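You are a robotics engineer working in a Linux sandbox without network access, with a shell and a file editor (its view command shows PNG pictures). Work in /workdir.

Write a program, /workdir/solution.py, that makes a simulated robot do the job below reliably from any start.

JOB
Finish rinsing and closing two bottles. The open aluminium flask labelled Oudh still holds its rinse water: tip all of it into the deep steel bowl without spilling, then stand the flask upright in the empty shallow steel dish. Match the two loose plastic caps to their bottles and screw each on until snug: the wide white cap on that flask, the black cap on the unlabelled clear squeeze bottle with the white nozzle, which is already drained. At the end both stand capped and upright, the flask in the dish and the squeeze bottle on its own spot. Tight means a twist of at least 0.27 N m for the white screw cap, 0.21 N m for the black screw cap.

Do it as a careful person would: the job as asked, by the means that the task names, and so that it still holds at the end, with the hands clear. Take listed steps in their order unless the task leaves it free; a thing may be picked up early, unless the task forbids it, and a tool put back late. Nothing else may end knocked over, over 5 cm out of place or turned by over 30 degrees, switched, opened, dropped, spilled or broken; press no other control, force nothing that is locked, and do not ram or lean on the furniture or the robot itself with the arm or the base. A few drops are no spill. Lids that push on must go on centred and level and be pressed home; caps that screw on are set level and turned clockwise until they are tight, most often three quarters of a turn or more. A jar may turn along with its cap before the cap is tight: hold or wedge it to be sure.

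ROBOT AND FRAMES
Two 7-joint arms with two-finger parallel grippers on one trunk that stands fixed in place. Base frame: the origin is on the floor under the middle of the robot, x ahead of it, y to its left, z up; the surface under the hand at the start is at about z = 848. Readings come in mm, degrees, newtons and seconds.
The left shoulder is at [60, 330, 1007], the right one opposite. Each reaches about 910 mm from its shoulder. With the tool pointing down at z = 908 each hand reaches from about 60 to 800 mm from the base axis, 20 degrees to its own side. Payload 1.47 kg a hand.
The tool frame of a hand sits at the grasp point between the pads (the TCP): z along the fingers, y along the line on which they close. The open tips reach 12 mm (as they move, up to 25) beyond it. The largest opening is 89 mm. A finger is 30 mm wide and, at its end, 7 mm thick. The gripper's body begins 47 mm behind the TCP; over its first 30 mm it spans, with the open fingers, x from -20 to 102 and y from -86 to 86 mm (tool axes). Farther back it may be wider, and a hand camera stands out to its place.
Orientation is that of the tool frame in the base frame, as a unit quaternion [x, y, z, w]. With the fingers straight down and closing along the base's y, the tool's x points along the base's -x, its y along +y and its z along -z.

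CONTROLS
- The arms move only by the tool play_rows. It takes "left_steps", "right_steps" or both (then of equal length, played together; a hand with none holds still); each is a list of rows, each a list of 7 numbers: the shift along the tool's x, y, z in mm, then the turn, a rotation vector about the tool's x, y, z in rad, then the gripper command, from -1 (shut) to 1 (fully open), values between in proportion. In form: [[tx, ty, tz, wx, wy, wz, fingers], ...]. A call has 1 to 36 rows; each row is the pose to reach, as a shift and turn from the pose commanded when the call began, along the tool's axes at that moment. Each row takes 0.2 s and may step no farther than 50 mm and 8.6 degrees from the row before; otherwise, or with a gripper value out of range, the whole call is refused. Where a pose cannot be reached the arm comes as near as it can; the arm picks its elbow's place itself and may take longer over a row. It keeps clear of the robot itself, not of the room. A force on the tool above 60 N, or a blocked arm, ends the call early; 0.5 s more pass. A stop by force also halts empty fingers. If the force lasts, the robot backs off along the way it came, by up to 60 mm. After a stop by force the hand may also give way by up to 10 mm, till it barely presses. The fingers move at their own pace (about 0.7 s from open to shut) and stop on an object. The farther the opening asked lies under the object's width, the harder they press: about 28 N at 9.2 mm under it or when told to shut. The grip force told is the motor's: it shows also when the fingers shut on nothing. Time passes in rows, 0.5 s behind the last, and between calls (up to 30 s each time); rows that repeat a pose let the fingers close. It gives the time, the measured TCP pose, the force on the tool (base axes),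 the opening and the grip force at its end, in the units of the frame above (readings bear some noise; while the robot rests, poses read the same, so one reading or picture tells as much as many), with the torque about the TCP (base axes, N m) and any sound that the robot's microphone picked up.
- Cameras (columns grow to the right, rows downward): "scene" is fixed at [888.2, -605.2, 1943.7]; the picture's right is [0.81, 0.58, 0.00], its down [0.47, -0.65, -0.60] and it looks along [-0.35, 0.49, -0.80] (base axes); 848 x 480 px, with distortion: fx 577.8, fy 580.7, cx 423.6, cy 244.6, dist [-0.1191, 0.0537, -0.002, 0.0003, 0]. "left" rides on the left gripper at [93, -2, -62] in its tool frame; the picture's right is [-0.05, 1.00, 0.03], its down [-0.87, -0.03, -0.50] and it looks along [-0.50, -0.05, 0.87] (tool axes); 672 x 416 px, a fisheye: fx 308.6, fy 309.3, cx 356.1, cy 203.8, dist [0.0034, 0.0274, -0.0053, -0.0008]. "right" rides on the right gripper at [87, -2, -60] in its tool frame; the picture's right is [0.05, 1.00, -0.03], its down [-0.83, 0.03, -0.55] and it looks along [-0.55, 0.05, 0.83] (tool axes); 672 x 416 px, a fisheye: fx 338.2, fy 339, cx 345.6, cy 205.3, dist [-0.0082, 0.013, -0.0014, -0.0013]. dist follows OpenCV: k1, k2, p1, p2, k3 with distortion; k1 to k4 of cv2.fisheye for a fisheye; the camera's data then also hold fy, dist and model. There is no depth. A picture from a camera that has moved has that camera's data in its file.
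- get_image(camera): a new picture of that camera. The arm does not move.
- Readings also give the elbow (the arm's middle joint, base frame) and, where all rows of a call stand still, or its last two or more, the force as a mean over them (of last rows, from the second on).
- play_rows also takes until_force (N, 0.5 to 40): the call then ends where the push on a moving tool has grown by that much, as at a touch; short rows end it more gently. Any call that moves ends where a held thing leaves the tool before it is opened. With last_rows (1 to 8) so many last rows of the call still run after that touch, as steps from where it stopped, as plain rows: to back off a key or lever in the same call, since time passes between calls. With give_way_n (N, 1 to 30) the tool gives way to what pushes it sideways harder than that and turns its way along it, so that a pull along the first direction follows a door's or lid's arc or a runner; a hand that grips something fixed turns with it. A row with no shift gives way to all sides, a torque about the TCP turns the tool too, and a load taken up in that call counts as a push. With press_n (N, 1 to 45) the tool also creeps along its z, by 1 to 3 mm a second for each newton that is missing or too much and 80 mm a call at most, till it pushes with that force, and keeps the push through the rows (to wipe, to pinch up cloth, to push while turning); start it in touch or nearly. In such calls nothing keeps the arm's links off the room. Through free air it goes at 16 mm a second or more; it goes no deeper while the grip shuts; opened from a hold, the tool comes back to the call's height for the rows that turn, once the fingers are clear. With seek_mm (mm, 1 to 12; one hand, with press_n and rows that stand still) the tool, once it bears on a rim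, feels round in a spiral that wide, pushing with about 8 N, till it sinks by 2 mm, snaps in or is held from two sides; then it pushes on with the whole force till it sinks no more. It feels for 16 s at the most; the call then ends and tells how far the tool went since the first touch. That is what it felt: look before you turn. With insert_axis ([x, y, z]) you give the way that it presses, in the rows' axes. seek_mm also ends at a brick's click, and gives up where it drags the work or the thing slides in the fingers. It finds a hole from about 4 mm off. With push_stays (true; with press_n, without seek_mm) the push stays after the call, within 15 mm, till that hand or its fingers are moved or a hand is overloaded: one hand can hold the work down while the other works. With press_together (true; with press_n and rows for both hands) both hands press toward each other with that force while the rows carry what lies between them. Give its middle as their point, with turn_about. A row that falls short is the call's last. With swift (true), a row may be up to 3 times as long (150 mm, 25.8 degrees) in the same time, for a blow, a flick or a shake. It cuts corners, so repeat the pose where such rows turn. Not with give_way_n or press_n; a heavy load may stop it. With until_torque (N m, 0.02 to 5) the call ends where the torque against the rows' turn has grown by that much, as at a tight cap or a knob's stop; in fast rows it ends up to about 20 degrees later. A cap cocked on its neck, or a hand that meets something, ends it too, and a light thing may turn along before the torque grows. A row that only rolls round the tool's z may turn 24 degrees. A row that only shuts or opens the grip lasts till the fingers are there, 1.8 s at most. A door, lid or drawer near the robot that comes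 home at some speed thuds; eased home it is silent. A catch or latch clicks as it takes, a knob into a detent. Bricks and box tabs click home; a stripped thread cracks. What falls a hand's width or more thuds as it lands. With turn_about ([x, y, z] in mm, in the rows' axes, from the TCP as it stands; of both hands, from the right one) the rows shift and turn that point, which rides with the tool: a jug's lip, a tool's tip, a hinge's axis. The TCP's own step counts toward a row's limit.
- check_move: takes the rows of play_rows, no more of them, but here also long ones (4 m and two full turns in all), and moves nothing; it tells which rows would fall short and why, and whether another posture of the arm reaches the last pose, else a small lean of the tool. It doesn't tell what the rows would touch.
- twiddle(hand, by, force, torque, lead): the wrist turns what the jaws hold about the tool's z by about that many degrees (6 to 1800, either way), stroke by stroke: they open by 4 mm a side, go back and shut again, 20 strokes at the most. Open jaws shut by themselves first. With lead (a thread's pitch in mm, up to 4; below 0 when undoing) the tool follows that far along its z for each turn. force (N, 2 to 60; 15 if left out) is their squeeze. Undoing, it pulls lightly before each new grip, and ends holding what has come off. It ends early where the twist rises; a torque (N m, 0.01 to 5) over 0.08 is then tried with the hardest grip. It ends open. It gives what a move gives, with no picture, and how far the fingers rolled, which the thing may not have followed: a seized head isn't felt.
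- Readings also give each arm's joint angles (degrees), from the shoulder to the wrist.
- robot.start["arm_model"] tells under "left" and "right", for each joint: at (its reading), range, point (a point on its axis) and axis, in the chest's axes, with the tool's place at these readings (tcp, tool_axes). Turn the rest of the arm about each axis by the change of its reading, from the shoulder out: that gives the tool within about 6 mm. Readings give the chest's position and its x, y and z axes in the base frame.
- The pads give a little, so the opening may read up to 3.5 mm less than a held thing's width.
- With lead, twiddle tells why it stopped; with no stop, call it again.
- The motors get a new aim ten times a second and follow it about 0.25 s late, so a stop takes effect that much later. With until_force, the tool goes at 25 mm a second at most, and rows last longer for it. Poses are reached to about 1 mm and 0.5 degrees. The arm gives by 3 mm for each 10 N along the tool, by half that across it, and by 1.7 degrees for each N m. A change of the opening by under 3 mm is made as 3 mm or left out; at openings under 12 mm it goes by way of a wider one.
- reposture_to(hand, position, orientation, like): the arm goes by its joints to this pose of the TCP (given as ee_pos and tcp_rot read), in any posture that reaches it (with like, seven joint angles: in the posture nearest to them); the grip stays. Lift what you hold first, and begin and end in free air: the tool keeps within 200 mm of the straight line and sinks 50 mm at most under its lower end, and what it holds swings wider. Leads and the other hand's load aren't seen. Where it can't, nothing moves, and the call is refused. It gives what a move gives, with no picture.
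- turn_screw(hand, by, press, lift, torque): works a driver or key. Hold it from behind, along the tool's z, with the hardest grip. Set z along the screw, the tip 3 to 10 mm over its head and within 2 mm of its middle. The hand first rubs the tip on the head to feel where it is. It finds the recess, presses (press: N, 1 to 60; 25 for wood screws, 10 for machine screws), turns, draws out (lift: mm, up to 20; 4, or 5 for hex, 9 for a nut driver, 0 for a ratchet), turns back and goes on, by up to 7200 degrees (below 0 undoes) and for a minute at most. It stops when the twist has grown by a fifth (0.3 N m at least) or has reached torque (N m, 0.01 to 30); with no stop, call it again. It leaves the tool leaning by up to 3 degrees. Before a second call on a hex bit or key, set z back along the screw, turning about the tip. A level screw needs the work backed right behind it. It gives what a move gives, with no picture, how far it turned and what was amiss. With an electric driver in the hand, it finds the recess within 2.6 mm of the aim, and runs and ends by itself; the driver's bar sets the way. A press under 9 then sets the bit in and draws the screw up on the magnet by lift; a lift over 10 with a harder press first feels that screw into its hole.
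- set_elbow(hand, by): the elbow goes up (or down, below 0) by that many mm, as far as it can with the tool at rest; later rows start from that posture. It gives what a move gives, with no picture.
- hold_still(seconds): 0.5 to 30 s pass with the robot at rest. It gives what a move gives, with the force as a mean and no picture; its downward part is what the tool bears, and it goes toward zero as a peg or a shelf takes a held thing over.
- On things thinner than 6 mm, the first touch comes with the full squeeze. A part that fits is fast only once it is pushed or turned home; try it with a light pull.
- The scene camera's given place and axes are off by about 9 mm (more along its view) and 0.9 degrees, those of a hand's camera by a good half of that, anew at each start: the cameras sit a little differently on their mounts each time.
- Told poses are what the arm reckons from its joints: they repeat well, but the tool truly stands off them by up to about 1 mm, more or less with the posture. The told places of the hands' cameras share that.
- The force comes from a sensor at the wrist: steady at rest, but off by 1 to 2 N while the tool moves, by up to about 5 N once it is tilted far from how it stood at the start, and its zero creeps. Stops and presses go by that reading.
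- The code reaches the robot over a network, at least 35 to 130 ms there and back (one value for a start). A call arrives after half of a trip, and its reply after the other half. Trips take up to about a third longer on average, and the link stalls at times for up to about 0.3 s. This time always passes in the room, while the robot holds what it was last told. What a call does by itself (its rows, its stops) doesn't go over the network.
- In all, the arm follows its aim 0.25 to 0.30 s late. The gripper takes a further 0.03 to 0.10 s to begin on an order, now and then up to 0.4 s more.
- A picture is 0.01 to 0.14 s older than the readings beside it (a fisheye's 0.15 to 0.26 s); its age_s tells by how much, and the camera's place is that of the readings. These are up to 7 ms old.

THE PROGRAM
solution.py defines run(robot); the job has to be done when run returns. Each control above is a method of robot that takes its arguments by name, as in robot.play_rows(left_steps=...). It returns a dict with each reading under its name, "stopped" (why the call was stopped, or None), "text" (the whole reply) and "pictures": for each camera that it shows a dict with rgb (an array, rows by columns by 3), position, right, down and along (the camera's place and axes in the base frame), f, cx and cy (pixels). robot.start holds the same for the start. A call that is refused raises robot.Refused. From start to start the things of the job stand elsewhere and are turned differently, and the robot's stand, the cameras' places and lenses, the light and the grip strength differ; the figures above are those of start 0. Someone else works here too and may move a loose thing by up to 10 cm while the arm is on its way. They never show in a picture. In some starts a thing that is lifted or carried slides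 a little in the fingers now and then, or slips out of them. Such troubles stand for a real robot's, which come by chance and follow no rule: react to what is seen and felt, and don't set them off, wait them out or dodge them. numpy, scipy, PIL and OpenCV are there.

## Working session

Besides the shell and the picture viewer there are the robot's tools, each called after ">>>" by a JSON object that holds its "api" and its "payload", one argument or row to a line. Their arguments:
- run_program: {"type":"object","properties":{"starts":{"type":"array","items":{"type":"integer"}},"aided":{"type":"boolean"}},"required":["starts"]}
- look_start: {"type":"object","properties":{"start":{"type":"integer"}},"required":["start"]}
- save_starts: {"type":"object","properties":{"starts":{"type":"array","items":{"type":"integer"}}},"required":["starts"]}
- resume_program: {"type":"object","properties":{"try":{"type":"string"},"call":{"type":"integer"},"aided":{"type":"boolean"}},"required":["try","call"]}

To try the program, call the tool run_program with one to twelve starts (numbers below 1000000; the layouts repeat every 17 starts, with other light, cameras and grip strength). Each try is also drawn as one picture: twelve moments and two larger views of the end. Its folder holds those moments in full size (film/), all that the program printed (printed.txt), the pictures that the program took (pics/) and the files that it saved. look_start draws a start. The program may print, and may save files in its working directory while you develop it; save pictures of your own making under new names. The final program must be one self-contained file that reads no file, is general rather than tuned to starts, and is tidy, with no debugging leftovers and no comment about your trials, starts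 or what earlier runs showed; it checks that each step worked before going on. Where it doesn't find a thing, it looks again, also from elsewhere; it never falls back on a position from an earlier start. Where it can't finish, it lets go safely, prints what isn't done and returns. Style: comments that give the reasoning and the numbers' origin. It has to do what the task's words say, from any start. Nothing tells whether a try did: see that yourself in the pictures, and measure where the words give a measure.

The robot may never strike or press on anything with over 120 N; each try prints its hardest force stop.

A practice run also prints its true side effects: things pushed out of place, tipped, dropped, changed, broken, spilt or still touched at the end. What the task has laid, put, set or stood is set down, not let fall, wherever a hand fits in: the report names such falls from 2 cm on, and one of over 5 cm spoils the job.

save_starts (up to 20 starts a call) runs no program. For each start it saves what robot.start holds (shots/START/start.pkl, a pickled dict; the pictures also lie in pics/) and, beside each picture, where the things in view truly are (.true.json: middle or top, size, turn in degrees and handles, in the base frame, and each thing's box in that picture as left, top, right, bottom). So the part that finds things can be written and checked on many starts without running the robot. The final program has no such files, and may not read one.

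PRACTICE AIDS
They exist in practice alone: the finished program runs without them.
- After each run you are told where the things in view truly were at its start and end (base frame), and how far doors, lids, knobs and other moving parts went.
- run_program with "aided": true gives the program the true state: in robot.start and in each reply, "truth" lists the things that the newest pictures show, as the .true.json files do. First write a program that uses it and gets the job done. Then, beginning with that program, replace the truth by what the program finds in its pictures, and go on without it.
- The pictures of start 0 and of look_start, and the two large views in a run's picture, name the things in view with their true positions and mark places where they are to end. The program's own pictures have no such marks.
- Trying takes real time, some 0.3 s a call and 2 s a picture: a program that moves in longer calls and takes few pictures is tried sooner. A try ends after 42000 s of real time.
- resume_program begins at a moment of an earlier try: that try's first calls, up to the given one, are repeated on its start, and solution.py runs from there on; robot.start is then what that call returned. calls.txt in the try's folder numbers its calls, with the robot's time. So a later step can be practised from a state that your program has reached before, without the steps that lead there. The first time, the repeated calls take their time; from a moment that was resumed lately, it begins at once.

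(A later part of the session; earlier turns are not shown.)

```bash
cd /workdir && cat src/p6_plan.py src/p5_arm.py
```

```text
@dataclass(frozen=True)
class Kind:
    """A thing's measures in mm, taken from its pictures and from the opening that the fingers read on it."""

    tiers: tuple  # radius and top of the upright cylinders that enclose it
    width: float = 0  # the opening on it
    grip: tuple = ()  # the height at which the tool's z meets its axis, and how far beyond the TCP that is
    balls: tuple = ()  # height and radius of the balls that stand for it when it is carried
    seat: float = 0  # of a bottle: the height of its cap's rim where the thread begins
    tight: float = 0  # of a cap: the twist asked, N m


KINDS = {
    "flask": Kind(((29, 90), (18, 131)), 55.7, (54, 7), ((22, 30), (50, 29), (75, 29), (112, 18)), seat=114),
    "bottle": Kind(((23, 76), (13, 108)), 43.9, (51, 7), ((17, 24), (55, 24), (95, 14)), seat=84),
    "white cap": Kind(((17, 16),), 33.1, (8, 19), ((10, 15),), tight=0.27),
    "black cap": Kind(((13, 26),), 26.1, (9, 19), ((12, 14),), tight=0.21),
    "bowl": Kind(((58, 65),)),
    "dish": Kind(((50, 17),)),
}
CAP_OF = {"flask": "white cap", "bottle": "black cap"}
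LIP_HEIGHT, LIP_RADIUS = 123, 13
DISH_FLOOR = 4
STROKE = 80
SIDE_PITCHES = (58, 67, 76, 85)


def opening_for(name):
    """Bottles are met with open fingers; round a cap 12 mm a side will do, which keeps the knuckles in."""
    return OPEN if name in CAP_OF else KINDS[name].width + 24


def close_view(grip, name):
    """The pose near a grip from which the camera shows the thing and its surroundings, the hand still above them."""
    return shifted(grip, 125 * UP - 70 * heading(grip[AZIMUTH]) if name in CAP_OF else 70 * UP)


def between(first, last, count):
    return np.linspace(first, last, count + 1)[1:]


def outside(sideways, above):
    """Distance from an upright prism, given that from its wall and that from its top."""
    return np.hypot(np.maximum(sideways, 0), np.maximum(above, 0)) + np.minimum(np.maximum(sideways, above), 0)


class Terrain:
    """Distances from the block and from the things that are no part of the job."""

    def __init__(self, room, feet):
        self.room = room
        # At this height a hand may sink by 50 mm and roll its camera under, and still passes over the squeeze bottle.
        self.travel_z = room.cloth_z + 250
        step, xy = room.grid.step, room.grid.xy
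        self.from_block = step * (ndimage.distance_transform_edt(~room.block) - ndimage.distance_transform_edt(room.block))
        rises = room.rises.copy()
        for name, foot in feet.items():
            rises[apart(xy, foot) < KINDS[name].tiers[0][0] + 18] = 0
        self.from_clutter = step * ndimage.distance_transform_edt(rises == 0)
        self.from_edge = step * ndimage.distance_transform_edt(np.pad(room.table | room.block, 1))[1:-1, 1:-1]
        self.voxel = 2 * step
        tops = ndimage.maximum_filter(np.where(rises > 0, room.ground + rises, 0), 2)[::2, ::2]
        filled = room.table_z + self.voxel * np.arange(60) < tops[..., None]
        filled[0, 0, 0] = True
        self.field = self.voxel * (ndimage.distance_transform_edt(~filled) - 0.5)

    def clutter(self, points):
        index = np.rint((points - np.r_[self.room.grid.low, self.room.table_z]) / self.voxel).astype(int)
        return self.field[tuple(np.moveaxis(np.clip(index, 0, np.array(self.field.shape) - 1), -1, 0))]

    def ground(self, points):
        """Distance from the table and the block, whose cloth hangs out 15 mm beyond the outline of its top."""
        z = points[..., 2]
        return np.minimum(z - self.room.table_z, outside(self.room.cell(self.from_block, points) - 15, z - self.room.cloth_z))


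@dataclass
class Way:
    """One way for a hand: where it ends, what it costs so far, and its legs as (name, poses, postures)."""

    hand: str
    pose: np.ndarray
    joints: np.ndarray
    cost: float = 0.0
    legs: tuple = ()
    offset: np.ndarray = None  # from the TCP to the foot of the gripped thing, in load axes

    def leg(self, name):
        return next(poses for key, poses, _ in self.legs if key == name)

    def postures(self, name):
        return next(joints for key, _, joints in self.legs if key == name)

    def foot(self):
        return self.pose[:3] + load_axes(self.pose) @ self.offset

    def holding_at(self, foot, change=0):
        """The pose that has the gripped thing on this foot, the hand turned by that change of azimuth."""
        pose = turned(self.pose, change)
        return np.r_[foot - load_axes(pose) @ self.offset, pose[3:]]


def cheapest(ways, count):
    return sorted(ways, key=lambda way: way.cost)[:count]


@dataclass
class Planner:
    """Lays out a hand's moves leg by leg, trying many ways at once and keeping those with most room."""

    arms: dict
    terrain: Terrain
    feet: dict
    bodies: dict  # for each hand, the balls that the other hand has to keep clear of
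    bottle_turn: float = 0  # how far the squeeze bottle is turned from how it stood

    def moved(self, name, foot):
        return replace(self, feet={**self.feet, name: foot})

    def with_cap(self, bottle):
        """The planner that knows a place for this bottle's cap: on its neck, unless it lies about."""
        cap = CAP_OF[bottle]
        return self if cap in self.feet else self.moved(cap, self.feet[bottle] + KINDS[bottle].seat * UP)

    def beside(self, hand, joints, gap):
        """The planner for the other hand while this one is in any of these postures."""
        middles, radii = self.arms[hand].balls(joints, hand_balls(gap))
        return replace(self, bodies={**self.bodies, hand: (middles.reshape(-1, 3), np.tile(radii, len(joints)))})

    def crowding(self, hand, middles, radii, skip):
        """Cost of what is near these balls (one set of them a row); infinite where they touch."""
        # The pads are meant to come close to the ground, so they count as 15 mm higher.
        raised = middles + 15 * UP * (np.arange(len(radii)) < PAD_BALLS)[:, None]
        room = (self.terrain.ground(raised) - radii).min(1) + 4
        for name, foot in self.feet.items():
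            if name not in skip:
                sideways, height = apart(middles, foot), middles[..., 2] - foot[2]
                for radius, top in KINDS[name].tiers:
                    room = np.minimum(room, (outside(sideways - radius, height - top) - radii).min(1))
        others, other_radii = self.bodies[OTHER[hand]]
        gaps = (cdist(middles.reshape(-1, 3), others) - other_radii).min(1).reshape(len(middles), -1) - radii
        # The hand stays 170 mm ahead of the base axis, clear of the arms' feet and the post between them.
        room = np.minimum.reduce([room, gaps.min(1), (middles[..., 0] - radii)[:, :len(hand_balls(0))].min(1) - 170])
        # The clutter's heights are estimates that err on the high side, so they only weigh and never forbid.
        clutter = (self.terrain.clutter(middles) - radii).min(1)
        return np.where(room > 2, 3 * np.exp(-np.maximum(room, 0) / 9), np.inf) + 3 * np.exp(-clutter / 12).clip(max=30)

    def extend(self, ways, leg, routes, gap, load=None, skip=()):
        """Continue each way by each of its routes (poses and their own cost); drop what is out of reach or blocked."""
        longer = []
        for hand, arm in self.arms.items():
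            options = [(way, *route) for way in ways if way.hand == hand for route in routes(way)]
            if not options:
                continue
            poses = np.array([route for _, route, _ in options])
            joints = np.repeat([[way.joints] for way, _, _ in options], poses.shape[1] + 1, axis=1)
            worst, alive = np.zeros(len(options)), np.arange(len(options))
            for step in range(poses.shape[1]):
                before, pose = joints[alive, step], poses[alive, step]
                after, reached = arm.solve(before, pose, 4)
                middles, radii = arm.balls(after, hand_balls(gap))
                if load:
                    heights, sizes = np.array(KINDS[load].balls).T
                    local = np.array([options[i][0].offset for i in alive])[:, None] + heights[:, None] * UP
                    middles = np.hstack([middles, pose[:, None, :3] + local @ load_axes(pose).transpose(0, 2, 1)])
                    radii = np.r_[radii, sizes]
                # A joint that has to swing far from one pose to the next is passing a singularity.
                swing = np.degrees(np.abs(after - before).max(1))
                cost = self.crowding(hand, middles, radii, (load, *skip)) + arm.strain(after) + (swing / 42) ** 4
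                joints[alive, step + 1], worst[alive] = after, np.maximum(worst[alive], cost)
                alive = alive[reached & np.isfinite(cost) & (swing < 50)]
                if not len(alive):
                    break
            for i in alive:
                way, route, cost = options[i]
                longer.append(replace(way, pose=route[-1], joints=joints[i, -1], cost=way.cost + cost + worst[i],
                                      legs=way.legs + ((leg, route, joints[i, 1:]),)))
        return cheapest(longer, len(longer))

    def openings(self, hands, poses):
        """Ways that begin at any of these poses, in any posture."""
        return [Way(hand, poses[number], joints) for hand in hands for joints, number in zip(*self.arms[hand].postures(poses))]

    def grips(self, hands, name, pitches):
        """Ways down to a thing, ending with the fingers round it."""
        height, depth = KINDS[name].grip
        poses = np.array([pose_at(self.feet[name] + height * UP, azimuth, pitch)
                          for azimuth in range(-180, 180, 12) for pitch in pitches])
        poses[:, :3] -= depth * tool_axes(poses)[..., 2]
        # The posture is chosen at the grip, where it matters most, and followed back up from there.
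        ways = self.extend(self.openings(hands, poses), "grip", lambda way: [([way.pose], 0)], opening_for(name),
                           skip=self.stack(name))
        ways = [replace(way, offset=turn("z", -way.pose[AZIMUTH]) @ (self.feet[name] - way.pose[:3])) for way in ways]
        return [replace(way, pose=way.leg("grip")[0], joints=way.postures("grip")[0]) for way in self.leave(ways, name, "approach")]

    def stack(self, name):
        """A bottle, or a cap with whatever it sits on or in."""
        return [name] if name in CAP_OF else [other for other, foot in self.feet.items()
                                              if apart(foot, self.feet[name]) < KINDS[other].tiers[0][0]]

    def leave(self, ways, name, leg="leave"):
        """Take the open hand off a thing: to where its camera shows all of it, then to travel height."""
        def routes(way):
            close = close_view(way.pose, name)
            inward = heading(bearing(self.arms[way.hand].shoulder - close[:3]))
            # The arm reaches less far when it is high.
            for back in (0, 80, 160):
                high = shifted(close, back * inward + UP * max(self.terrain.travel_z - close[2], 0))
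                yield np.vstack([between(way.pose, close, 4), between(close, high, 4)]), back / 1000

        best = {}
        for way in self.extend(ways, leg, routes, opening_for(name), skip=self.stack(name)):
            best.setdefault(tuple(map(id, way.legs[:-1])), way)
        return list(best.values())

    def carry(self, ways, name, foot, clearance, count=30):
        """Lift a thing and take it upright to at least this far over a foot; lower and less turned is better."""
        width = KINDS[name].width

        def lifts(way):
            aloft = min(self.terrain.ground(way.foot()), 35)
            # A thing that has tilted in the fingers is set upright again, as far as the hand has room for that.
            for rise, tilt in itertools.product((35, 75, 120, 170, 230), {0, way.pose[TILT] / 2, way.pose[TILT]}):
                top = shifted(way.pose, (rise - aloft) * UP)
                top[TILT] = tilt
                yield between(way.pose, top, 2), rise / 400 + abs(tilt) / 5

        def crossings(way):
            for change in range(-120, 121, 15):
                poses = between(way.pose, way.holding_at(foot + clearance * UP, change), 8)
                # What height is still missing is gained in the first five eighths of the way.
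                poses[:, 2] = way.pose[2] + max(poses[-1, 2] - way.pose[2], 0) * np.minimum(np.arange(1, 9) / 5, 1)
                yield poses, ((change + self.bottle_turn) / 18) ** 2 if name == "bottle" else abs(change) / 500

        lifted = self.extend(cheapest(ways, count), "lift", lifts, width, skip=[name])
        return self.extend(lifted, "cross", crossings, width, load=name)

    def lower(self, ways, name, foot, skip=()):
        """Take a carried thing straight down onto a foot."""
        def routes(way):
            return [(between(way.pose, way.holding_at(foot), 3), 0)]
        return self.extend(ways, "lower", routes, KINDS[name].width, skip=[name, *skip])

    def place(self, ways, name, foot, count=30):
        """Carry a thing to a foot, set it down and leave it."""
        return self.leave(self.lower(self.carry(ways, name, foot, 45, count), name, foot), name)

    def pour(self, ways):
        """Carry the flask over the bowl and tip it about its lip; the ways end upright again."""
        rim = self.feet["bowl"] + KINDS["bowl"].tiers[0][1] * UP
        # The lip is held 15 mm off the bowl's middle, on the side that is farthest from the block.
        sides = rim + 15 * heading(np.arange(0, 360, 15))
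        aim = sides[np.argmax(self.terrain.ground(rim + 4 * (sides - rim)))]
        # The flask's shoulder slopes by 30 degrees, so the last water leaves at 120; 135 makes sure of it.
        tilts = np.arange(15, 136, 15.0)

        def routes(way):
            # Turning about the vertical while tipping lets the wrist stay clear of the block and of its own limits.
            for swing, drift, (height, rise) in itertools.product(range(-90, 91, 20), range(-90, 91, 30),
                                                                  ((28, 25), (50, 25), (70, 30))):
                # A steep hand has its camera near the flask's axis, in the stream's way if it tips sideways.
                if 20 < abs(swing) <= way.pose[PITCH] + 15:
                    poses = np.tile(way.pose, (len(tilts), 1))
                    poses[:, TILT], poses[:, SWING] = tilts, swing
                    poses[:, AZIMUTH] += drift * (tilts / tilts[-1]) ** 1.5
                    # The lip comes down as the body swings clear of the rim, and rises again for the camera's sake.
                    level = height + (153 - height) * np.cos(np.radians(tilts)).clip(0) ** 1.4 + rise * (tilts / 30 - 3.5).clip(0)
                    # The stream arcs forward, so the lip stays 8 mm short.
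                    lip = aim + level[:, None] * UP - 8 * heading(poses[:, AZIMUTH] - swing)
                    poses[:, :3] = lip - load_axes(poses) @ (way.offset + LIP_HEIGHT * UP + LIP_RADIUS * heading(-swing))
                    yield poses, (height - 28) / 50 + abs(drift) / 400

        over = one_each(self.carry(ways, "flask", aim, 28), 50)
        tipped = self.extend(over, "tip", routes, KINDS["flask"].width, load="flask")
        return one_each([replace(way, pose=way.leg("cross")[-1], joints=way.postures("cross")[-1]) for way in tipped], 12)

    def screw(self, ways, bottle):
        """Carry a cap onto its bottle, unless it sits there, and make one clockwise stroke with room to open."""
        cap, seat = CAP_OF[bottle], self.feet[bottle] + KINDS[bottle].seat * UP
        if bottle not in self.stack(cap):
            ways = self.lower(one_each(self.carry(ways, cap, seat, 45, 4), 60), cap, seat, skip=[bottle])
        return self.extend(ways, "stroke", lambda way: [(between(way.pose, turned(way.pose, -STROKE), 5), 0)],
                           KINDS[cap].width + 10, skip=[bottle, cap])

    def lookouts(self, hands, targets):
        """Poses at travel height from which the camera has a free view of these points."""
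        middle = targets.mean(0)
        poses = np.array([pose_at(middle, azimuth, pitch) for azimuth in range(-180, 180, 20) for pitch in (35, 50, 62, 72)])
        place, along = (tool_axes(poses) @ vector for vector in ((90, 0, -61), (-0.5, 0, 0.87)))
        distance = (middle[2] - self.terrain.travel_z - place[:, 2]) / along[:, 2]
        poses[:, :3] -= place + distance[:, None] * along

        def routes(way):
            camera = way.pose[:3] + tool_axes(way.pose) @ (90, 0, -61)
            sight = np.linspace(targets, camera, 25)[1:].reshape(-1, 3)
            others, radii = self.bodies[OTHER[way.hand]]
            hidden = (cdist(sight, others) < radii).any(1) | (self.terrain.ground(sight) < 0)
            return [([way.pose], 4 * hidden.reshape(24, -1).any(0).mean() + abs(way.pose[PITCH] - 55) / 60)]
        return self.extend(self.openings(hands, poses), "look", routes, OPEN)

    def free_spots(self, name, count):
        """Feet with much room round them, on the table or the block, near the middle of both arms' reach."""
        terrain, room = self.terrain, self.terrain.room
        # The block's top rounds off within 25 mm of its outline, and beside the block the hands need room.
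        from_slope = np.maximum(-terrain.from_block - 8, terrain.from_block - 50)
        free = np.minimum.reduce([terrain.from_clutter, terrain.from_edge, from_slope]
                                 + [apart(room.grid.xy, foot) - KINDS[other].tiers[0][0] for other, foot in self.feet.items()
                                    if other != name])
        cost = np.where(free > 60, 3 * np.exp(-free / 45) + apart(room.grid.xy, np.array([480, 0])) / 300, np.inf)
        spots = []
        while len(spots) < count and np.isfinite(cost.min()):
            spots.append(room.grid.at(room.ground)[np.unravel_index(cost.argmin(), cost.shape)])
            cost[apart(room.grid.xy, spots[-1]) < 70] = np.inf
        return spots

    def shift(self, name, foot):
        """Ways to pick a thing up and stand it on another foot. A cap that is far off is taken with the hand leaning."""
        return self.place(self.grips(HANDS, name, SIDE_PITCHES if name in CAP_OF else (0, 12, 24, 36)), name, foot, 12)

    def closing_here(self, bottle):
        """Cost and ways for one hand to hold a bottle where it stands while the other fetches its cap and screws."""
        cap, pairs = CAP_OF[bottle], [(np.inf, None, None)]

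        def screwing(planner, hand):
            return planner.screw(planner.grips([hand], cap, [0]), bottle)[:1]

        for hand in HANDS:
            if screwing(self.with_cap(bottle), OTHER[hand]):
                for hold in self.grips([hand], bottle, [84])[:5]:
                    for way in screwing(self.with_cap(bottle).beside(hand, hold.joints[None], KINDS[bottle].width), OTHER[hand]):
                        pairs.append((hold.cost + way.cost, hold, way))
        return min(pairs, key=lambda pair: pair[0])

    def arrangement(self, bottle):
        """What has to be moved where, if anything, so that a bottle can be closed with room to spare."""
        def choices(planner, name, count):
            yield 0, planner, {}
            for foot in planner.free_spots(name, count):
                for way in planner.shift(name, foot)[:1]:
                    # Each extra carry is a risk of its own; a bottle also has to be carried back.
                    yield (way.cost + 1.5) * (2 if name == bottle else 1), planner.moved(name, foot), {name: foot}

        cap, least, best = CAP_OF[bottle], np.inf, {}
        for bottle_cost, planner, bottle_move in choices(self, bottle, 5):
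            for cap_cost, both, cap_move in choices(planner, cap, 2 * (cap in self.feet)):
                # Closing itself costs about 1.5 even in the open, since the two hands work so close together.
                if bottle_cost + cap_cost + 1.5 >= least:
                    break
                cost = bottle_cost + cap_cost + both.closing_here(bottle)[0]
                if cost < least:
                    least, best = cost, {**bottle_move, **cap_move}
            if least < 4.5:
                break
        return best


def one_each(ways, count):
    """The cheapest ways, but only one for each attitude of the hand and its wrist."""
    kept = {}
    for way in cheapest(ways, len(ways)):
        kept.setdefault((way.hand, round(way.pose[AZIMUTH] / 15), way.pose[PITCH], *np.rint(way.joints[4:] / 1.5)), way)
    return list(kept.values())[:count]


def hand_balls(gap):
    """Balls (x, y, z, radius; tool axes) that fill out a hand, its camera and its wrist; the pads' come first."""
    face, tip = gap / 2, fingertip(gap)
    pads = [(x, face + 4, tip - z, 7.5) for x in (-8, 8) for z in (7, 22, 37)]
    links = [(0, face + 14, tip - 48, 14), (0, min(face + 36, 72), tip - 68, 16), (0, min(face + 30, 68), -72, 17)]
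    body = [(0, 12, -68, 22), (0, 36, -68, 22), (0, 22, -100, 35), (0, 18, -135, 39), (-36, 10, -90, 18), (-36, 10, -110, 18)]
    paired = [(x, side * y, z, r) for x, y, z, r in pads + links + body for side in (-1, 1)]
    camera = [(93, 0, -77, 24), (72, 0, -100, 14), (52, 0, -116, 14)]
    return np.array(paired + camera + [(0, 0, -z, 45) for z in (170, 215, 260)], float)


PAD_BALLS = 12


class Arm:
    """Kinematics of one arm from the model that the robot tells; it works on many postures (radians) at once."""

    def __init__(self, start, hand):
        model = start["arm_model"][hand]
        origin, chest = np.array(start["chest position"]), np.array(start["chest axes"])
        self.side = SIDE[hand]
        self.zero = np.radians(model["at"])
        self.limits = np.radians(model["range"]).T
        self.points = np.array(model["point"]) @ chest + origin
        self.hinges = np.array(model["axis"]) @ chest
        self.hinges /= np.linalg.norm(self.hinges, axis=1, keepdims=True)
        self.skew = np.array([np.cross(np.eye(3), hinge) for hinge in self.hinges])
        self.tcp = np.array(model["tcp"]) @ chest + origin
        self.axes = Rotation.from_matrix((np.array(model["tool_axes"]) @ chest).T).as_matrix()
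        self.shoulder = self.points[1]
        self.length = sum(np.linalg.norm(self.points[3] - self.points[j]) for j in (1, 5))

    def forward(self, joints):
        """TCP, tool axes, and a point and the direction of each joint's axis."""
        rotation, shift = np.tile(np.eye(3), (len(joints), 1, 1)), np.zeros((len(joints), 3))
        points, hinges = [], []
        for j, change in enumerate((joints - self.zero).T[..., None, None]):
            points.append(rotation @ self.points[j] + shift)
            hinges.append(rotation @ self.hinges[j])
            skew = self.skew[j]
            rotation = rotation @ (np.eye(3) + np.sin(change) * skew + (1 - np.cos(change)) * (skew @ skew))
            shift = points[-1] - rotation @ self.points[j]
        return rotation @ self.tcp + shift, rotation @ self.axes, np.stack(points, 1), np.stack(hinges, 1)

    def solve(self, joints, poses, rounds, upright=0):
        """Postures for these poses by damped least squares, and which of them get there.

        With upright, the spare freedom is used to keep the elbow over the arm (third joint at zero).
        """
        wanted = tool_axes(poses)
        for count in range(rounds + 1):
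            tcp, axes, points, hinges = self.forward(joints)
            rest = Rotation.from_matrix(wanted @ axes.transpose(0, 2, 1)).as_rotvec()
            # 300 mm, about the length of hand and wrist, weigh as much as one radian.
            error = np.hstack([(poses[:, :3] - tcp) / 300, rest, -upright * joints[:, 2:3]])
            if count == rounds:
                return joints, np.linalg.norm(error[:, :6], axis=1) < 1 / 300
            slopes = np.dstack([np.cross(hinges, tcp[:, None] - points) / 300, hinges, np.zeros((len(joints), 7))])
            slopes[:, 2, 6] = upright
            step = (slopes @ np.linalg.solve(slopes.transpose(0, 2, 1) @ slopes + 1e-3 * np.eye(7), error[..., None]))[..., 0]
            joints = np.clip(joints + step / np.maximum(1, np.abs(step).max(1, keepdims=True) / 0.5), *self.limits)

    def postures(self, poses):
        """All postures with the elbow up that reach these poses, and the number of the pose for each."""
        wrists = np.radians(list(itertools.product((-120, 0, 120), (-50, 70), (-110, 110))))
        numbers = np.repeat(np.arange(len(poses)), len(wrists))
        seeds = np.hstack([np.tile(np.radians([25, 10, 0, 110]), (len(numbers), 1)), np.tile(wrists, (len(poses), 1))])
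        joints, reached = self.solve(seeds, poses[numbers], 22, upright=0.3)
        joints, numbers = joints[reached], numbers[reached]
        distinct = np.unique(np.c_[numbers, np.rint(joints[:, 4:] / 0.8)], axis=0, return_index=True)[1]
        return joints[distinct], numbers[distinct]

    def balls(self, joints, tool_balls):
        """Middles and radii of the tool's balls and of the arm's, the shoulder's end last."""
        tcp, axes, points, hinges = self.forward(joints)
        elbow, wrist = points[:, 3], points[:, 5]
        back = hinges[:, 4] * np.sign(((elbow - wrist) * hinges[:, 4]).sum(1, keepdims=True))
        # The forearm bends round the wrist on one side, and the elbow's motor stands out on the same side.
        forearm = ((0, 0), (0, 55), (75, 72), (145, 35), (200, 0), (265, 0), (325, 0))
        arm = [wrist + along * back + aside * self.side * hinges[:, 5] for along, aside in forearm]
        arm += [elbow, elbow + 65 * self.side * hinges[:, 3], (elbow + self.shoulder) / 2]
        middles = np.hstack([tcp[:, None] + tool_balls[:, :3] @ axes.transpose(0, 2, 1), np.stack(arm, 1)])
        # The robot places its elbow itself, up to 10 degrees from where it is foreseen: hence 14 mm more.
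        return middles, np.r_[tool_balls[:, 3], 14 + np.array([56, 48, 32, 48, 48, 52, 55, 58, 56, 60])]

    def strain(self, joints):
        """Cost of being near a joint's end, the arm's full stretch or the wrist's singular posture, and of an elbow swung out."""
        margin = np.degrees(np.minimum(joints - self.limits[0], self.limits[1] - joints).min(1))
        slack = self.length - np.linalg.norm(self.forward(joints)[2][:, 5] - self.shoulder, axis=1)
        elbow, wrist = np.degrees(np.abs(joints[:, [2, 5]])).T
        return 2 * np.exp(-margin / 5) + 3 * np.exp(-slack / 8) + 2 * np.exp(-wrist / 9) + (elbow / 60) ** 2
```

```bash
cd /workdir && cat src/p4_find.py src/p3_room.py; cat dev/tr.sh dev/dbg.py
```

```text
def arc(radius, height, part, channel, sign=1, count=12):
    """Points of a level circle's edge; angles count from the side that faces the camera."""
    low, high = {"all": (0, 360), "near": (-80, 80), "far": (100, 260)}[part]
    a = np.radians(low + (high - low) * (np.arange(count) + 0.5) / count)
    return [(radius * c, radius * s, height, -s, c, 0, channel, sign) for c, s in zip(np.cos(a), np.sin(a))]


def flanks(radius, low, high, channel, sign=1, count=3):
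    """Points of an upright cylinder's two outlines."""
    return [(0, side * radius, h, 0, 0, 1, channel, sign) for side in (-1, 1) for h in np.linspace(low, high, count)]


BRIGHT, PALE, RED = range(3)

# The edges of each thing, in mm from the middle of its foot, and the channel that is higher (1) or lower (-1) inside.
EDGES = {
    "flask": arc(12.3, 122, "all", BRIGHT, -1, 20) + arc(17.3, 104, "near", BRIGHT, 1, 10) + flanks(29, 40, 75, RED, -1),
    "bottle": arc(9.6, 94.5, "far", PALE) + flanks(10.5, 80, 90, PALE, 1, 4) + arc(11.2, 79, "near", PALE, 1, 6),
    "white cap": arc(17.2, 15.5, "all", PALE, 1, 24) + arc(17.2, 1, "near", RED, -1, 6),
    "black cap": arc(12.6, 26, "all", RED, -1, 20) + flanks(13, 6, 20, BRIGHT, -1) + arc(12.6, 1.5, "near", BRIGHT, -1, 8),
    "capped flask": arc(17.2, 126, "all", PALE, 1, 24) + flanks(29, 40, 75, RED, -1),
    "capped bottle": arc(12.6, 106, "all", RED, -1, 20) + flanks(13, 86, 100, BRIGHT, -1) + arc(12.6, 82, "near", BRIGHT, -1, 8),
    "bowl": arc(41, 6, "far", BRIGHT, 1, 16) + arc(57.5, 65, "far", RED, -1, 16) + arc(56, 64, "near", BRIGHT, 1, 16),
    "dish": arc(41, 3, "all", BRIGHT, 1, 24) + arc(50.5, 16, "all", RED, -1, 24),
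}
EDGES = {name: np.array(rows, float) for name, rows in EDGES.items()}


def channels(view):
    """Brightness, paleness (blue, which wood and cloth lack) and redness, as bytes in which a clear step is 24."""
    if not hasattr(view, "channels"):
        level = np.log(blur(view.rgb, 0.7) / 12 + 1)
        red = level[..., 0] - (level[..., 1] + level[..., 2]) / 2
        steps = np.dstack([level.mean(2) / 0.35, level[..., 2] / 0.5, 4 + red / 0.16, view.valid])
        view.channels = np.rint(24 * steps).clip(0, 255).astype(np.uint8)
    return view.channels


def contrast(view, edges, feet, width, ups):
    """For a thing at each of these feet: how clearly the view shows each edge point (-1 to 1), and whether it can."""
    ups = np.broadcast_to(ups, feet.shape)
    sideways = np.cross(ups, view.place - feet)
    sideways /= np.linalg.norm(sideways, axis=1, keepdims=True)
    frame = np.stack([np.cross(sideways, ups), sideways, ups], 1)
    points = feet[:, None] + edges[:, :3] @ frame
    sight = points - view.place
    across = np.cross(edges[:, 3:6] @ frame, sight)
    outward = (edges[:, :3] * (1, 1, 0)) @ frame
    # Never closer to the edge than 1.3 pixels, which is the lens's blur.
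    reach = np.maximum(width, 1.3 * np.linalg.norm(sight, axis=2) / view.f[0])
    across *= (np.sign((across * outward).sum(2)) * reach / np.linalg.norm(across, axis=2))[..., None]
    inner, outer = (view.sample(points + side * across, channels(view))[0] / 24 for side in (-1, 1))
    step = (inner - outer)[:, np.arange(len(edges)), edges[:, 6].astype(int)]
    seen = np.minimum(inner[..., 3], outer[..., 3]) > 0.99
    return np.tanh(np.where(edges[:, 7], step * edges[:, 7], np.abs(step))) * seen, seen


def evidence(views, edges, feet, width, ups=UP):
    """Mean clearness of a thing's edges over the views; what is mostly out of sight gets little."""
    parts = [contrast(view, edges, feet, width, ups) for view in views]
    seen = sum(s.mean(1) for _, s in parts)
    return sum(c.mean(1) for c, _ in parts) / np.maximum(seen, min(0.7 * len(views), 4))


def refine(views, edges, foot):
    """The foot near this one at which the edges fit best, and the evidence there."""
    for step, width in ((1.5, 2.0), (0.5, 1.0), (0.2, 0.8)):
        offsets = np.array(list(itertools.product(range(-4, 5), range(-4, 5), [0]))) * step
        scores = evidence(views, edges, foot + offsets, width)
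        weights = np.exp((scores - scores.max()) / 0.01)
        foot = foot + weights @ offsets / weights.sum()
    return foot, evidence(views, edges, foot[None], 2.0)[0]


def search(views, edges, feet):
    """The likeliest places of a thing among these feet, as (foot, evidence), the best first."""
    scores = np.concatenate([evidence(views, edges, part, 3.0) for part in np.array_split(feet, 1 + len(feet) // 1000)])
    found = []
    for _ in range(4):
        foot = feet[scores.argmax()]
        found.append(refine(views, edges, foot))
        scores[np.linalg.norm(feet - foot, axis=1) < 30] = -1
    return sorted(found, key=lambda f: -f[1])


def speckle(views, foot):
    """How uneven a dish's floor looks from above: under 0.1 when it is empty, over 0.2 with small parts on it."""
    floor = foot + Grid(3, (-21, -21), (22, 22)).at(4)
    looks = [view.sample(floor, channels(view))[0] / 24 for view in views if (view.place - foot)[2] > 0.6 * apart(view.place, foot)]
    return np.median([look[..., :3].std((0, 1)).mean() for look in looks if look[..., 3].min() > 0.99] or [1])


# What the camera of the holding hand sees of each thing, from 4 to 12 cm off; a sign of 0 takes a step either way.
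HELD_EDGES = {
    "flask": arc(12.7, 122.7, "all", BRIGHT, -1, 20) + arc(17, 106, "all", BRIGHT, 1, 20) + arc(12.6, 106, "all", BRIGHT, 1, 20),
    "bottle": arc(9.8, 94.5, "far", PALE) + arc(11.2, 79, "near", PALE) + arc(1.2, 104, "all", BRIGHT, -1, 8),
    "white cap": arc(17, 15.5, "far", PALE, 0) + arc(17, 15.5, "near", BRIGHT, 0, 8) + arc(17.2, 0.5, "near", PALE, 0),
    "black cap": arc(12.6, 26, "far", BRIGHT, 0) + arc(12.6, 26, "near", BRIGHT, 1, 8) + arc(12.6, 1, "near", BRIGHT, -1),
    "capped flask": arc(17, 126, "all", PALE, 1, 24),
    "capped bottle": arc(12.8, 106, "far", RED, -1) + arc(12.8, 106, "near", BRIGHT, 0),
}
HELD_EDGES = {name: np.array(rows, float) for name, rows in HELD_EDGES.items()}


def past_the_top(view, edges, feet, ups):
    """Which edge points the thing's own top leaves in sight: narrower edges are seen through it, others round it."""
    (x, y, height), radius = edges[:, :3].T, np.linalg.norm(edges[:, :2], axis=1)
    rim, sight = radius[height.argmax()], view.place - feet
    share = (height.max() - height) / ((sight * ups).sum(1, keepdims=True) - height)
    passing = np.hypot(x + share * (np.linalg.norm(np.cross(sight, ups), axis=1, keepdims=True) - x), y - share * y)
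    return (share == 0) | np.where(radius < rim - 0.05, passing < rim - 0.7, passing > rim + 1.7)


def slide_seen(view, edges, foot, up):
    """Foot and added lean of a thing in the jaws that was last known at this foot, and the evidence for them.

    Between flat pads it can only shift in their plane and lean about the line on which they close.
    """
    tcp, axes, _ = view.tool
    top, gripped = edges[:, 2].max(), (tcp - foot) @ up
    slide = np.zeros(4)
    for counts, steps, width in (((17, 0, 10, 2), (2, 0, 2, 6), 1.5), ((3, 2, 3, 7), (1, 1, 1, 2), 0.7),
                                 ((2, 2, 2, 3), (0.4, 0.4, 0.4, 1), 0.4)):
        slides = slide + np.array(list(itertools.product(*[range(-n, n + 1) for n in counts]))) * steps
        slides = slides[np.abs(slides[:, 3]) < 16]
        ups = Rotation.from_rotvec(np.radians(slides[:, 3:]) * axes[:, 1]).apply(up)
        feet = foot + top * (up - ups) + slides[:, :3] @ axes.T
        clear, seen = contrast(view, edges, feet, width, ups)
        # What is hidden speaks neither for nor against; where the picture leaves a choice, the smaller slide wins.
        clearness = np.where(seen & past_the_top(view, edges, feet, ups), clear, 0.4).mean(1)
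        size = np.c_[(feet - foot + gripped * (ups - up)) @ axes, slides[:, 3]] / (8, 4, 5, 9)
        best = np.argmax(clearness - 0.03 * np.linalg.norm(size, axis=1))
        slide = slides[best]
    return feet[best], slide[3], clearness[best]

def table_height(views, cloth_z):
    """The plane under the block on which the views agree about the wood's grain, and where they do."""
    grid = Grid(3, (300, -400), (900, 400))
    bare = [v.valid & ~v.reddish for v in views]
    heights = cloth_z - np.arange(90, 170, 3.0)
    scores = np.array([agreement(views, grid, z, bare, 4).sum() for z in heights])
    top = np.argsort(scores)[-4:]
    a, b, _ = np.polyfit(heights[top] - heights[0], scores[top], 2)
    z = heights[0] - b / (2 * a)
    score = blur(agreement(views, grid, z, bare, 4), 4)
    return z, grid.at(z)[score > np.percentile(score, 60)]


def hull_of(mask):
    filled = np.zeros(mask.shape, np.uint8)
    cv2.fillConvexPoly(filled, cv2.convexHull(cv2.findNonZero(mask.astype(np.uint8))), 1)
    return filled > 0


def median_at(view, points, image):
    values, seen = view.sample(points[None, ::4], image, view.valid)
    return np.median(values[seen > 0.99], axis=0) if (seen > 0.99).sum() > 30 else None


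class Room:
    """The table, the cloth-covered block on it and a height map of all that stands about."""

    def __init__(self, views, cloth_z):
        self.cloth_z = cloth_z
        self.table_z, self.wood_samples = table_height(views, cloth_z)
        self.grid = grid = Grid(4)
        core = ndimage.binary_erosion(cloth_area(views, grid, cloth_z)[0], iterations=6)
        self.cloth_samples = grid.at(cloth_z)[core]
        for view in views:
            self.segment(view)
        self.block = hull_of(largest(self.share(views, "cloth", cloth_z - 3) > 0.8))
        self.table = hull_of(largest(self.share(views, "wood", self.table_z) > 0.6))
        self.ground = np.where(self.block, cloth_z, self.table_z)
        self.rises = self.carve(views)

    def share(self, views, kind, z):
        """Share of the views that show this kind of surface at each cell of the plane z."""
        pairs = [v.sample(self.grid.at(z), getattr(v, kind), v.valid) for v in views]
        return sum(a * b for a, b in pairs) / np.maximum(sum(b for _, b in pairs), 2)

    def cell(self, image, xy):
        """A map's values at these places."""
        ij = np.clip(np.rint((xy[..., :2] - self.grid.low) / self.grid.step).astype(int), 0, np.array(image.shape) - 1)
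        return image[ij[..., 0], ij[..., 1]]

    def segment(self, view):
        """Sort a view's pixels into wood, cloth and things, by the colours that both have in that very picture."""
        level = np.log(blur(view.rgb, 1.2) + 8)
        tint = level[..., :2] - level[..., 1:]
        wood_tint = median_at(view, self.wood_samples, tint)
        cloth_tint = median_at(view, self.cloth_samples, tint)
        if wood_tint is None:
            wood_tint = cloth_tint - (0.35, 0) if cloth_tint is not None else np.median(tint[view.valid], axis=0)
        limit = wood_tint[0] + 0.2 if cloth_tint is None else (wood_tint[0] + cloth_tint[0]) / 2
        cloth = (tint[..., 0] > limit) & (tint[..., 1] > (wood_tint if cloth_tint is None else cloth_tint)[1] - 0.3)
        wood = (np.linalg.norm(tint - wood_tint, axis=2) < 0.16) & view.valid & ~cloth

        def relative(channel, mask):
            return channel - blur(channel * mask, 22) / (blur(mask, 22) + 1e-6)

        # Steel mirrors the wood's colour, but darker; clear plastic is paler than what it stands on.
        wood &= np.abs(relative(level[..., 1], wood)) < 0.25
        shift = np.hypot(relative(tint[..., 0], wood), relative(tint[..., 1], wood))
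        wood &= (np.abs(relative(level[..., 1], wood)) < 0.17) & (shift < 0.08)
        ground = cloth & (relative(level[..., 0], cloth) > 0)
        pale = (relative(level[..., 2], ground) > 0.08) & (relative(tint[..., 0], ground) < -0.07)
        view.things = morph(morph(~wood & ~cloth | cloth & pale, cv2.MORPH_OPEN, 3), cv2.MORPH_CLOSE, 9)
        view.wood, view.cloth = wood, cloth

    def carve(self, views):
        """Height of the things over the ground: over each footprint, the top at which most views show a thing."""
        backed = []
        for view in views:
            pixels = np.dstack(np.indices(view.grey.shape)[::-1]).astype(float)
            # Only the table and the cloth are known backgrounds, and the block hides what is low behind it.
            on_block = self.cell(self.block, view.on_plane(pixels, self.cloth_z))
            on_table = self.cell(self.table, view.on_plane(pixels, self.table_z)) & ~on_block
            usable = view.valid * (view.rays(pixels)[..., 2] < -0.05)
            backed.append((usable * (on_table | on_block), usable * on_table))
        border = ndimage.binary_dilation(self.block, iterations=8) & ~ndimage.binary_erosion(self.block, iterations=4)
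        rises = np.zeros(self.block.shape)
        footprints = None
        for rise in np.arange(4, 220, 6):
            points = self.grid.at(self.ground + rise)
            votes = seen = 0
            for view, masks in zip(views, backed):
                thing, above, below = view.sample(points, view.things, *masks)
                weight = np.where(points[..., 2] > self.cloth_z, above, below)
                votes, seen = votes + thing * weight, seen + weight
            filled = (votes > 0.7 * seen) & (seen > 1.5)
            if footprints is None:
                footprints = ndimage.binary_opening(filled & ~border & (self.table | self.block), np.ones((2, 2)))
            rises[filled & footprints & (rise < rises + 60)] = rise + 3
        return rises

#!/bin/bash
# tr.sh run before after : context of each TROUBLE
grep -v "^      view [0-9]\|^has_slid\|-> has_slid False\|^touch_down\|-> carry" /workdir/runs/$1/log.txt | sed -E 's/  +/ /g; s/, /,/g; s/stopped in //; s/ q ?\[[^]]*\]//g' | cut -c1-${W:-190} | grep -B$2 -A$3 "${4:-^TROUBLE}"


# ---- development only ----
import pickle, traceback, time as _time
np.set_printoptions(precision=1, suppress=True, linewidth=220)
_log = open("log.txt", "w"); _views = []; _stack = []
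def L(*a): print(*a, file=_log, flush=True)
_call = Rig.call
def _c(self, control, **k):
    try: r = _call(self, control, **k)
    except Trouble as e: L("   REFUSED", control, e); raise
    self.n = getattr(self, "n", 0) + 1
    h = k.get("hand") or k.get("camera") or ("left" if "left_steps" in k else "right" if "right_steps" in k else getattr(self, "lasthand", "left")); self.lasthand = h
    if control == "check_move": L("   ", self.n, "check", r["text"][:200]); return r
    if control == "get_image":
        for t in r.get("truth", []):
            if t["name"] in ("aluminium flask", "white screw cap", "black screw cap", "plain plastic bottle", "steel wash bowl", "steel drip dish"):
                key = (t["centre"], t.get("tilt"), t.get("yaw")); seen = self.__dict__.setdefault("seen", {}).setdefault(t["name"], [])
                if not any(np.abs(np.subtract(k[0], key[0])).max() < 1.5 and abs(k[1] - key[1]) < 2 for k in seen): seen.append(key); L("        TRUE", t["name"], t["centre"], "foot", t.get("foot_top_z"), "yaw", t.get("yaw"), "tilt", t.get("tilt"))
        self.truth = r.get("truth"); return r
    if h in HANDS and "left_ee_pos" in r:
        R = Rotation.from_quat(r[h + "_tcp_rot"]).as_matrix()
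        extra = {a: b for a, b in r.items() if not a.startswith(("left", "right", "chest", "text", "time", "stopped", "pictures", "truth"))}
        L("   ", self.n, "t%.0f" % r["time"], control[:6], h[0], np.array(r[h + "_ee_pos"]), "yaw %.1f" % (bearing(R[:, 1]) + 90), "F", r[h + "_wrist_force"], "T", r[h + "_ft_torque"], "g", r[h + "_finger_gap"], "q", np.round(r[h + "_joint angles"]).astype(int).tolist(),
          {a: b for a, b in k.items() if not a.endswith("steps") and a not in ("position", "orientation", "like", "hand", "seconds")} or "", (r["stopped"] or "")[:110], extra or "")
    return r
Rig.call = _c
_vi = View.__init__
def _v(self, picture, hand, tool, mount, screens):
    _vi(self, picture, hand, tool, mount, screens)
    p = dict(picture); p["rgb"] = cv2.imencode(".png", np.asarray(p["rgb"], np.uint8))[1]
    self.number = len(_views); _views.append((p, hand, tool, mount, screens, getattr(_job[0].rig, "truth", None), dict(held=dict(_job[0].rig.held), where=list(_stack), feet=dict(_job[0].feet), capped=set(_job[0].screwed), poses=dict(_job[0].rig.poses), offsets=dict(getattr(_job[0], "offsets", getattr(_job[0], "loads", {})))))); L("      view", self.number, hand)
View.__init__ = _v
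def _wrap(cls, name):
    f = getattr(cls, name)
    def g(self, *a, **k):
        def s(x):
            if isinstance(x, Way): return f"Way({x.hand} {x.cost:.1f} " + " | ".join(f"{n} {np.round(p[-1]).astype(int).tolist()} q{np.round(np.degrees(j[-1])).astype(int).tolist()}" for n, p, j in x.legs) + ")"
            if isinstance(x, (list, Room, dict)) and name == "find" or callable(x): return "."
            if isinstance(x, View): return f"view{x.number}"
            return str(x)
        L(name, *map(s, a)); _stack.append(name)
        try: r = f(self, *a, **k)
        finally: _stack.pop()
        if r is not None: L("  ->", name, s(r))
        return r
    setattr(cls, name, g)
for _n, _f in list(vars(Job).items()):
    if callable(_f) and not isinstance(_f, staticmethod) and _n not in ("__init__", "planner", "here", "guise", "home", "at_home", "twist", "park"): _wrap(Job, _n)
_wrap(Planner, "arrangement")
_refine = refine
def refine(views, edges, foot, *a, **k):
    r = _refine(views, edges, foot, *a, **k)
    if len(views) < 4 or r[1] > 0.4: L("        refine", [n for n, e in EDGES.items() if e is edges], foot, "->", r[0], "%.2f" % r[1])
    return r
_slide = slide_seen
def slide_seen(view, edges, foot, up):
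    r = _slide(view, edges, foot, up); L("        slide", (r[0] - foot) @ view.tool[1], r[1], "%.2f" % r[2]); return r
_ti = Trouble.__init__
def _t(self, text): _ti(self, text); L("TROUBLE", text)
Trouble.__init__ = _t
_job = []; _ji = Job.__init__
def _j(self, robot): _job.append(self); _ji(self, robot)
Job.__init__ = _j
_ch = Job.clear_hands
def _c2(self):
    import sys
    if not isinstance(sys.exc_info()[1], Trouble): L(traceback.format_exc()); print("EXCEPTION", traceback.format_exc()[-300:])
    _ch(self)
Job.clear_hands = _c2
_run = run
def run(robot):
    t = _time.process_time()
    try: _run(robot)
    except Exception: e = traceback.format_exc(); L(e); print(e.strip().splitlines()[-1][-160:])
    finally:
        j = _job[0]; room = None
        if j.terrain: room = {k: v for k, v in j.terrain.room.__dict__.items() if k != "grid"}
        pickle.dump(dict(views=_views, mounts=j.rig.mounts, room=room, feet=j.feet, start={k: v for k, v in robot.start.items() if k != "pictures"}), open("dump.pkl", "wb"))
        import resource; print("robot %.0f s, cpu %.0f s, %d MB" % (j.rig.state["time"], _time.process_time() - t, resource.getrusage(0).ru_maxrss // 1024))
```

```bash
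cd /workdir && W=210 dev/tr.sh 029_start108 22 22 | head -70; ls runs/029_start108 runs/029_start108/film
```

```text
shift flask None
post_lookout ['dish'] Way(right 1.0 grip [432,-4,905,144,58,0,0] | approach [489,-45,1097,144,58,0,0] | lift [432,-4,940,144,58,0,0] | cross [808,-10,940,54,58,0,0] | lower [808,-10,780,54,58,0,0] | leave [767,
 194 t426 repost l [ 670.3 240.8 1096.6] yaw -60.1 F [0.4,2.3,-1.2] T [-0.26,-0.03,-0.2] g 88.7 
 -> post_lookout left
take Way(right 1.0 grip [432,-4,905,144,58,0,0] | approach [489,-45,1097,144,58,0,0] | lift [432,-4,940,144,58,0,0] | cross [808,-10,940,54,58,0,0] | lower [808,-10,780,54,58,0,0] | leave [767,-66,1097,54,58,0,
approach Way(right 1.0 grip [432,-4,905,144,58,0,0] | approach [489,-45,1097,144,58,0,0] | lift [432,-4,940,144,58,0,0] | cross [808,-10,940,54,58,0,0] | lower [808,-10,780,54,58,0,0] | leave [767,-66,1097,54,5
 195 t429 repost r [ 488.9 -45. 1098. ] yaw 144.1 F [0.9,0.1,-1.4] T [0.05,0.2,0.08] g 88.7 
 196 t431 play_r r [ 488.8 -44.9 1098. ] yaw 144.0 F [0.8,0.2,-1.5] T [0.05,0.19,0.07] g 88.7 
 197 t432 play_r r [ 488.8 -45.2 1029.8] yaw 144.0 F [0.9,0.1,-1.5] T [0.08,0.21,0.06] g 88.7 
 198 t433 hold_s r [ 488.6 -45.1 1030.1] yaw 144.0 F [0.7,0.0,-1.5] T [0.07,0.19,0.04] g 88.7 
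has_moved flask view37
 refine ['capped flask'] [427.3 -0.6 847.1] -> [427.6 -1.4 847.1] 0.84
 -> has_moved True
 200 t440 play_r r [432.3 -4.9 904.9] yaw 144.0 F [0.8,0.2,-1.8] T [0.08,0.22,0.08] g 88.7 {'until_force': 6} 
 201 t442 play_r r [432.2 -4.9 904.9] yaw 144.0 F [0.9,0.1,-1.6] T [0.06,0.2,0.08] g 56.3 
put right None
carry right . dish
 202 t443 play_r r [432.9 -5.3 940.9] yaw 144.0 F [1.0,0.0,-1.9] T [0.08,0.2,0.05] g 56.0 
 203 t444 hold_s r [432.8 -5.2 940.6] yaw 144.0 F [1.0,0.1,-1.9] T [0.07,0.21,0.07] g 56.0 
 slide [-28.1 0. -2.5] -8.0 0.58
 -> has_slid True
 205 t447 play_r r [432.5 -5.1 962.5] yaw 143.9 F [1.0,-0.4,-0.6] T [0.24,0.22,-0.02] g 33.7 row 5 (right hand): the held thing left the tool; the commanded pose is now the measured one 
TROUBLE the right hand does not hold the flask: its opening reads 34 mm
clear_hands
put_aside left
unload left
rise left
 206 t449 repost l [ 299.7 400.4 1150.2] yaw 0.1 F [0.2,0.6,0.1] T [-0.07,0.03,-0.03] g 88.7 
put_aside right
unload right
 207 t451 play_r r [432.3 -4.7 964.5] yaw 144.0 F [0.5,0.2,-0.4] T [0.11,0.25,0.05] g 25.9 {'until_force': 3} row 4 (right hand): the force on the tool changed by as much as was asked; the commanded pose now l 
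 208 t453 play_r r [432.4 -4.6 964.6] yaw 144.0 F [1.0,0.0,-1.3] T [0.08,0.2,0.07] g 29.5 
 209 t454 play_r r [432.4 -4.6 964.6] yaw 144.0 F [0.8,0.0,-1.4] T [0.08,0.19,0.05] g 49.7 
rise right
 210 t457 play_r r [ 432.3 -4.5 1097.4] yaw 143.9 F [0.8,0.1,-1.7] T [0.09,0.21,0.06] g 49.7 {'heard': 'thud'}
 211 t460 repost r [ 299.8 -400.3 1149.9] yaw -0.1 F [1.0,0.3,-1.1] T [-0.09,0.13,0.0] g 49.7 
 212 t462 play_r r [ 299.9 -400. 1149.9] yaw 0.0 F [1.1,0.4,-1.1] T [-0.1,0.13,0.0] g 88.7 
survey 1
 213 t463 hold_s r [ 299.9 -400. 1149.9] yaw 0.0 F [1.1,0.3,-1.2] T [-0.08,0.12,0.0] g 88.7 
 215 t464 hold_s l [ 300. 400.1 1149.9] yaw -0.0 F [-0.1,0.8,0.1] T [-0.09,-0.01,-0.02] g 88.7 
 217 t467 repost l [ 410.4 169.4 1089.9] yaw 262.2 F [0.5,1.4,-0.5] T [-0.19,0.07,-0.03] g 88.7 
 218 t468 hold_s l [ 410.1 169.7 1089.8] yaw 262.1 F [0.3,1.1,-0.4] T [-0.15,0.05,-0.03] g 88.7 
 220 t472 repost l [ 359.7 60.3 1090.1] yaw -7.8 F [-0.4,1.5,-1.0] T [-0.16,-0.12,-0.13] g 88.7 
 221 t473 hold_s l [ 359.8 60.2 1090.5] yaw -7.9 F [-0.2,1.3,-0.6] T [-0.14,-0.07,-0.12] g 88.7 
 223 t475 repost l [ 500. 119.6 1109.9] yaw -28.1 F [-0.1,1.4,-1.1] T [-0.13,-0.13,-0.19] g 88.7 
--
 245 t507 repost r [ 360.6 -59.7 1089.7] yaw 8.1 F [2.0,0.1,-0.7] T [-0.02,0.16,0.02] g 88.7 
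 246 t508 hold_s r [ 360.1 -59.6 1090.2] yaw 8.2 F [1.7,0.1,-0.9] T [-0.03,0.11,0.01] g 88.7 
 248 t510 repost r [ 500.2 -120.2 1109.8] yaw 27.9 F [1.9,0.0,-1.1] T [0.06,-0.02,0.13] g 88.7 
 249 t512 hold_s r [ 500.3 -120. 1110. ] yaw 27.8 F [1.9,-0.1,-1.1] T [0.06,-0.02,0.14] g 88.7 
 251 t514 repost r [ 710.5 -90. 1089.7] yaw 33.1 F [1.7,0.0,-1.2] T [0.04,0.09,0.1] g 88.7 
 252 t516 hold_s r [ 710.2 -90.1 1090.1] yaw 33.1 F [1.9,0.0,-1.1] T [0.03,0.11,0.1] g 88.7 
 254 t519 repost r [ 579.9 -79.9 1090. ] yaw -51.8 F [1.5,0.1,-1.0] T [-0.08,0.14,-0.06] g 88.7 
 255 t520 hold_s r [ 579.9 -79.7 1089.9] yaw -51.8 F [1.4,0.2,-0.9] T [-0.1,0.15,-0.06] g 88.7 
 257 t524 repost r [ 620.3 -230.4 1090. ] yaw 87.8 F [1.6,0.0,-1.7] T [0.16,0.16,0.17] g 88.7 
 258 t526 hold_s r [ 620.2 -230.3 1089.8] yaw 87.9 F [1.5,0.1,-1.8] T [0.16,0.14,0.15] g 88.7 
 260 t528 repost r [ 699.8 -389.8 1090.2] yaw 18.2 F [1.5,-0.1,-1.3] T [-0.01,0.15,0.02] g 88.7 
 261 t529 hold_s r [ 699.6 -389.9 1090.1] yaw 18.2 F [1.6,0.3,-1.3] T [-0.05,0.16,0.01] g 88.7 
 263 t532 repost r [ 449.4 -440. 1110.3] yaw 32.9 F [2.1,0.0,-1.2] T [0.05,0.07,0.13] g 88.7 
 264 t533 hold_s r [ 449.9 -440. 1110.3] yaw 32.9 F [2.2,0.0,-1.2] T [0.05,0.08,0.13] g 88.7 
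 266 t535 repost r [ 300.3 -399.9 1150.3] yaw -0.1 F [1.7,0.2,-1.1] T [-0.07,0.22,0.0] g 88.7 
find dish . . .
 refine ['dish'] [812. -4. 719.4] -> [811.4 -4.8 719.4] 0.71
 -> find [811.4 -4.8 719.4]
find bowl . . .
 refine ['bowl'] [ 616. -144. 719.4] -> [ 616.6 -145.3 719.4] 0.52
 -> find [ 616.6 -145.3 719.4]
find flask . . .
TROUBLE the flask is not to be seen standing anywhere
clear_hands
runs/029_start108:
calls.txt
dump.pkl
film
film.png
log.txt
pics
printed.txt
solution.py

runs/029_start108/film:
00_0s.png
01_24s.png
02_60s.png
03_116s.png
04_166s.png
05_227s.png
06_319s.png
07_395s.png
08_556s.png
09_688s.png
10_927s.png
11_1001s.png
```

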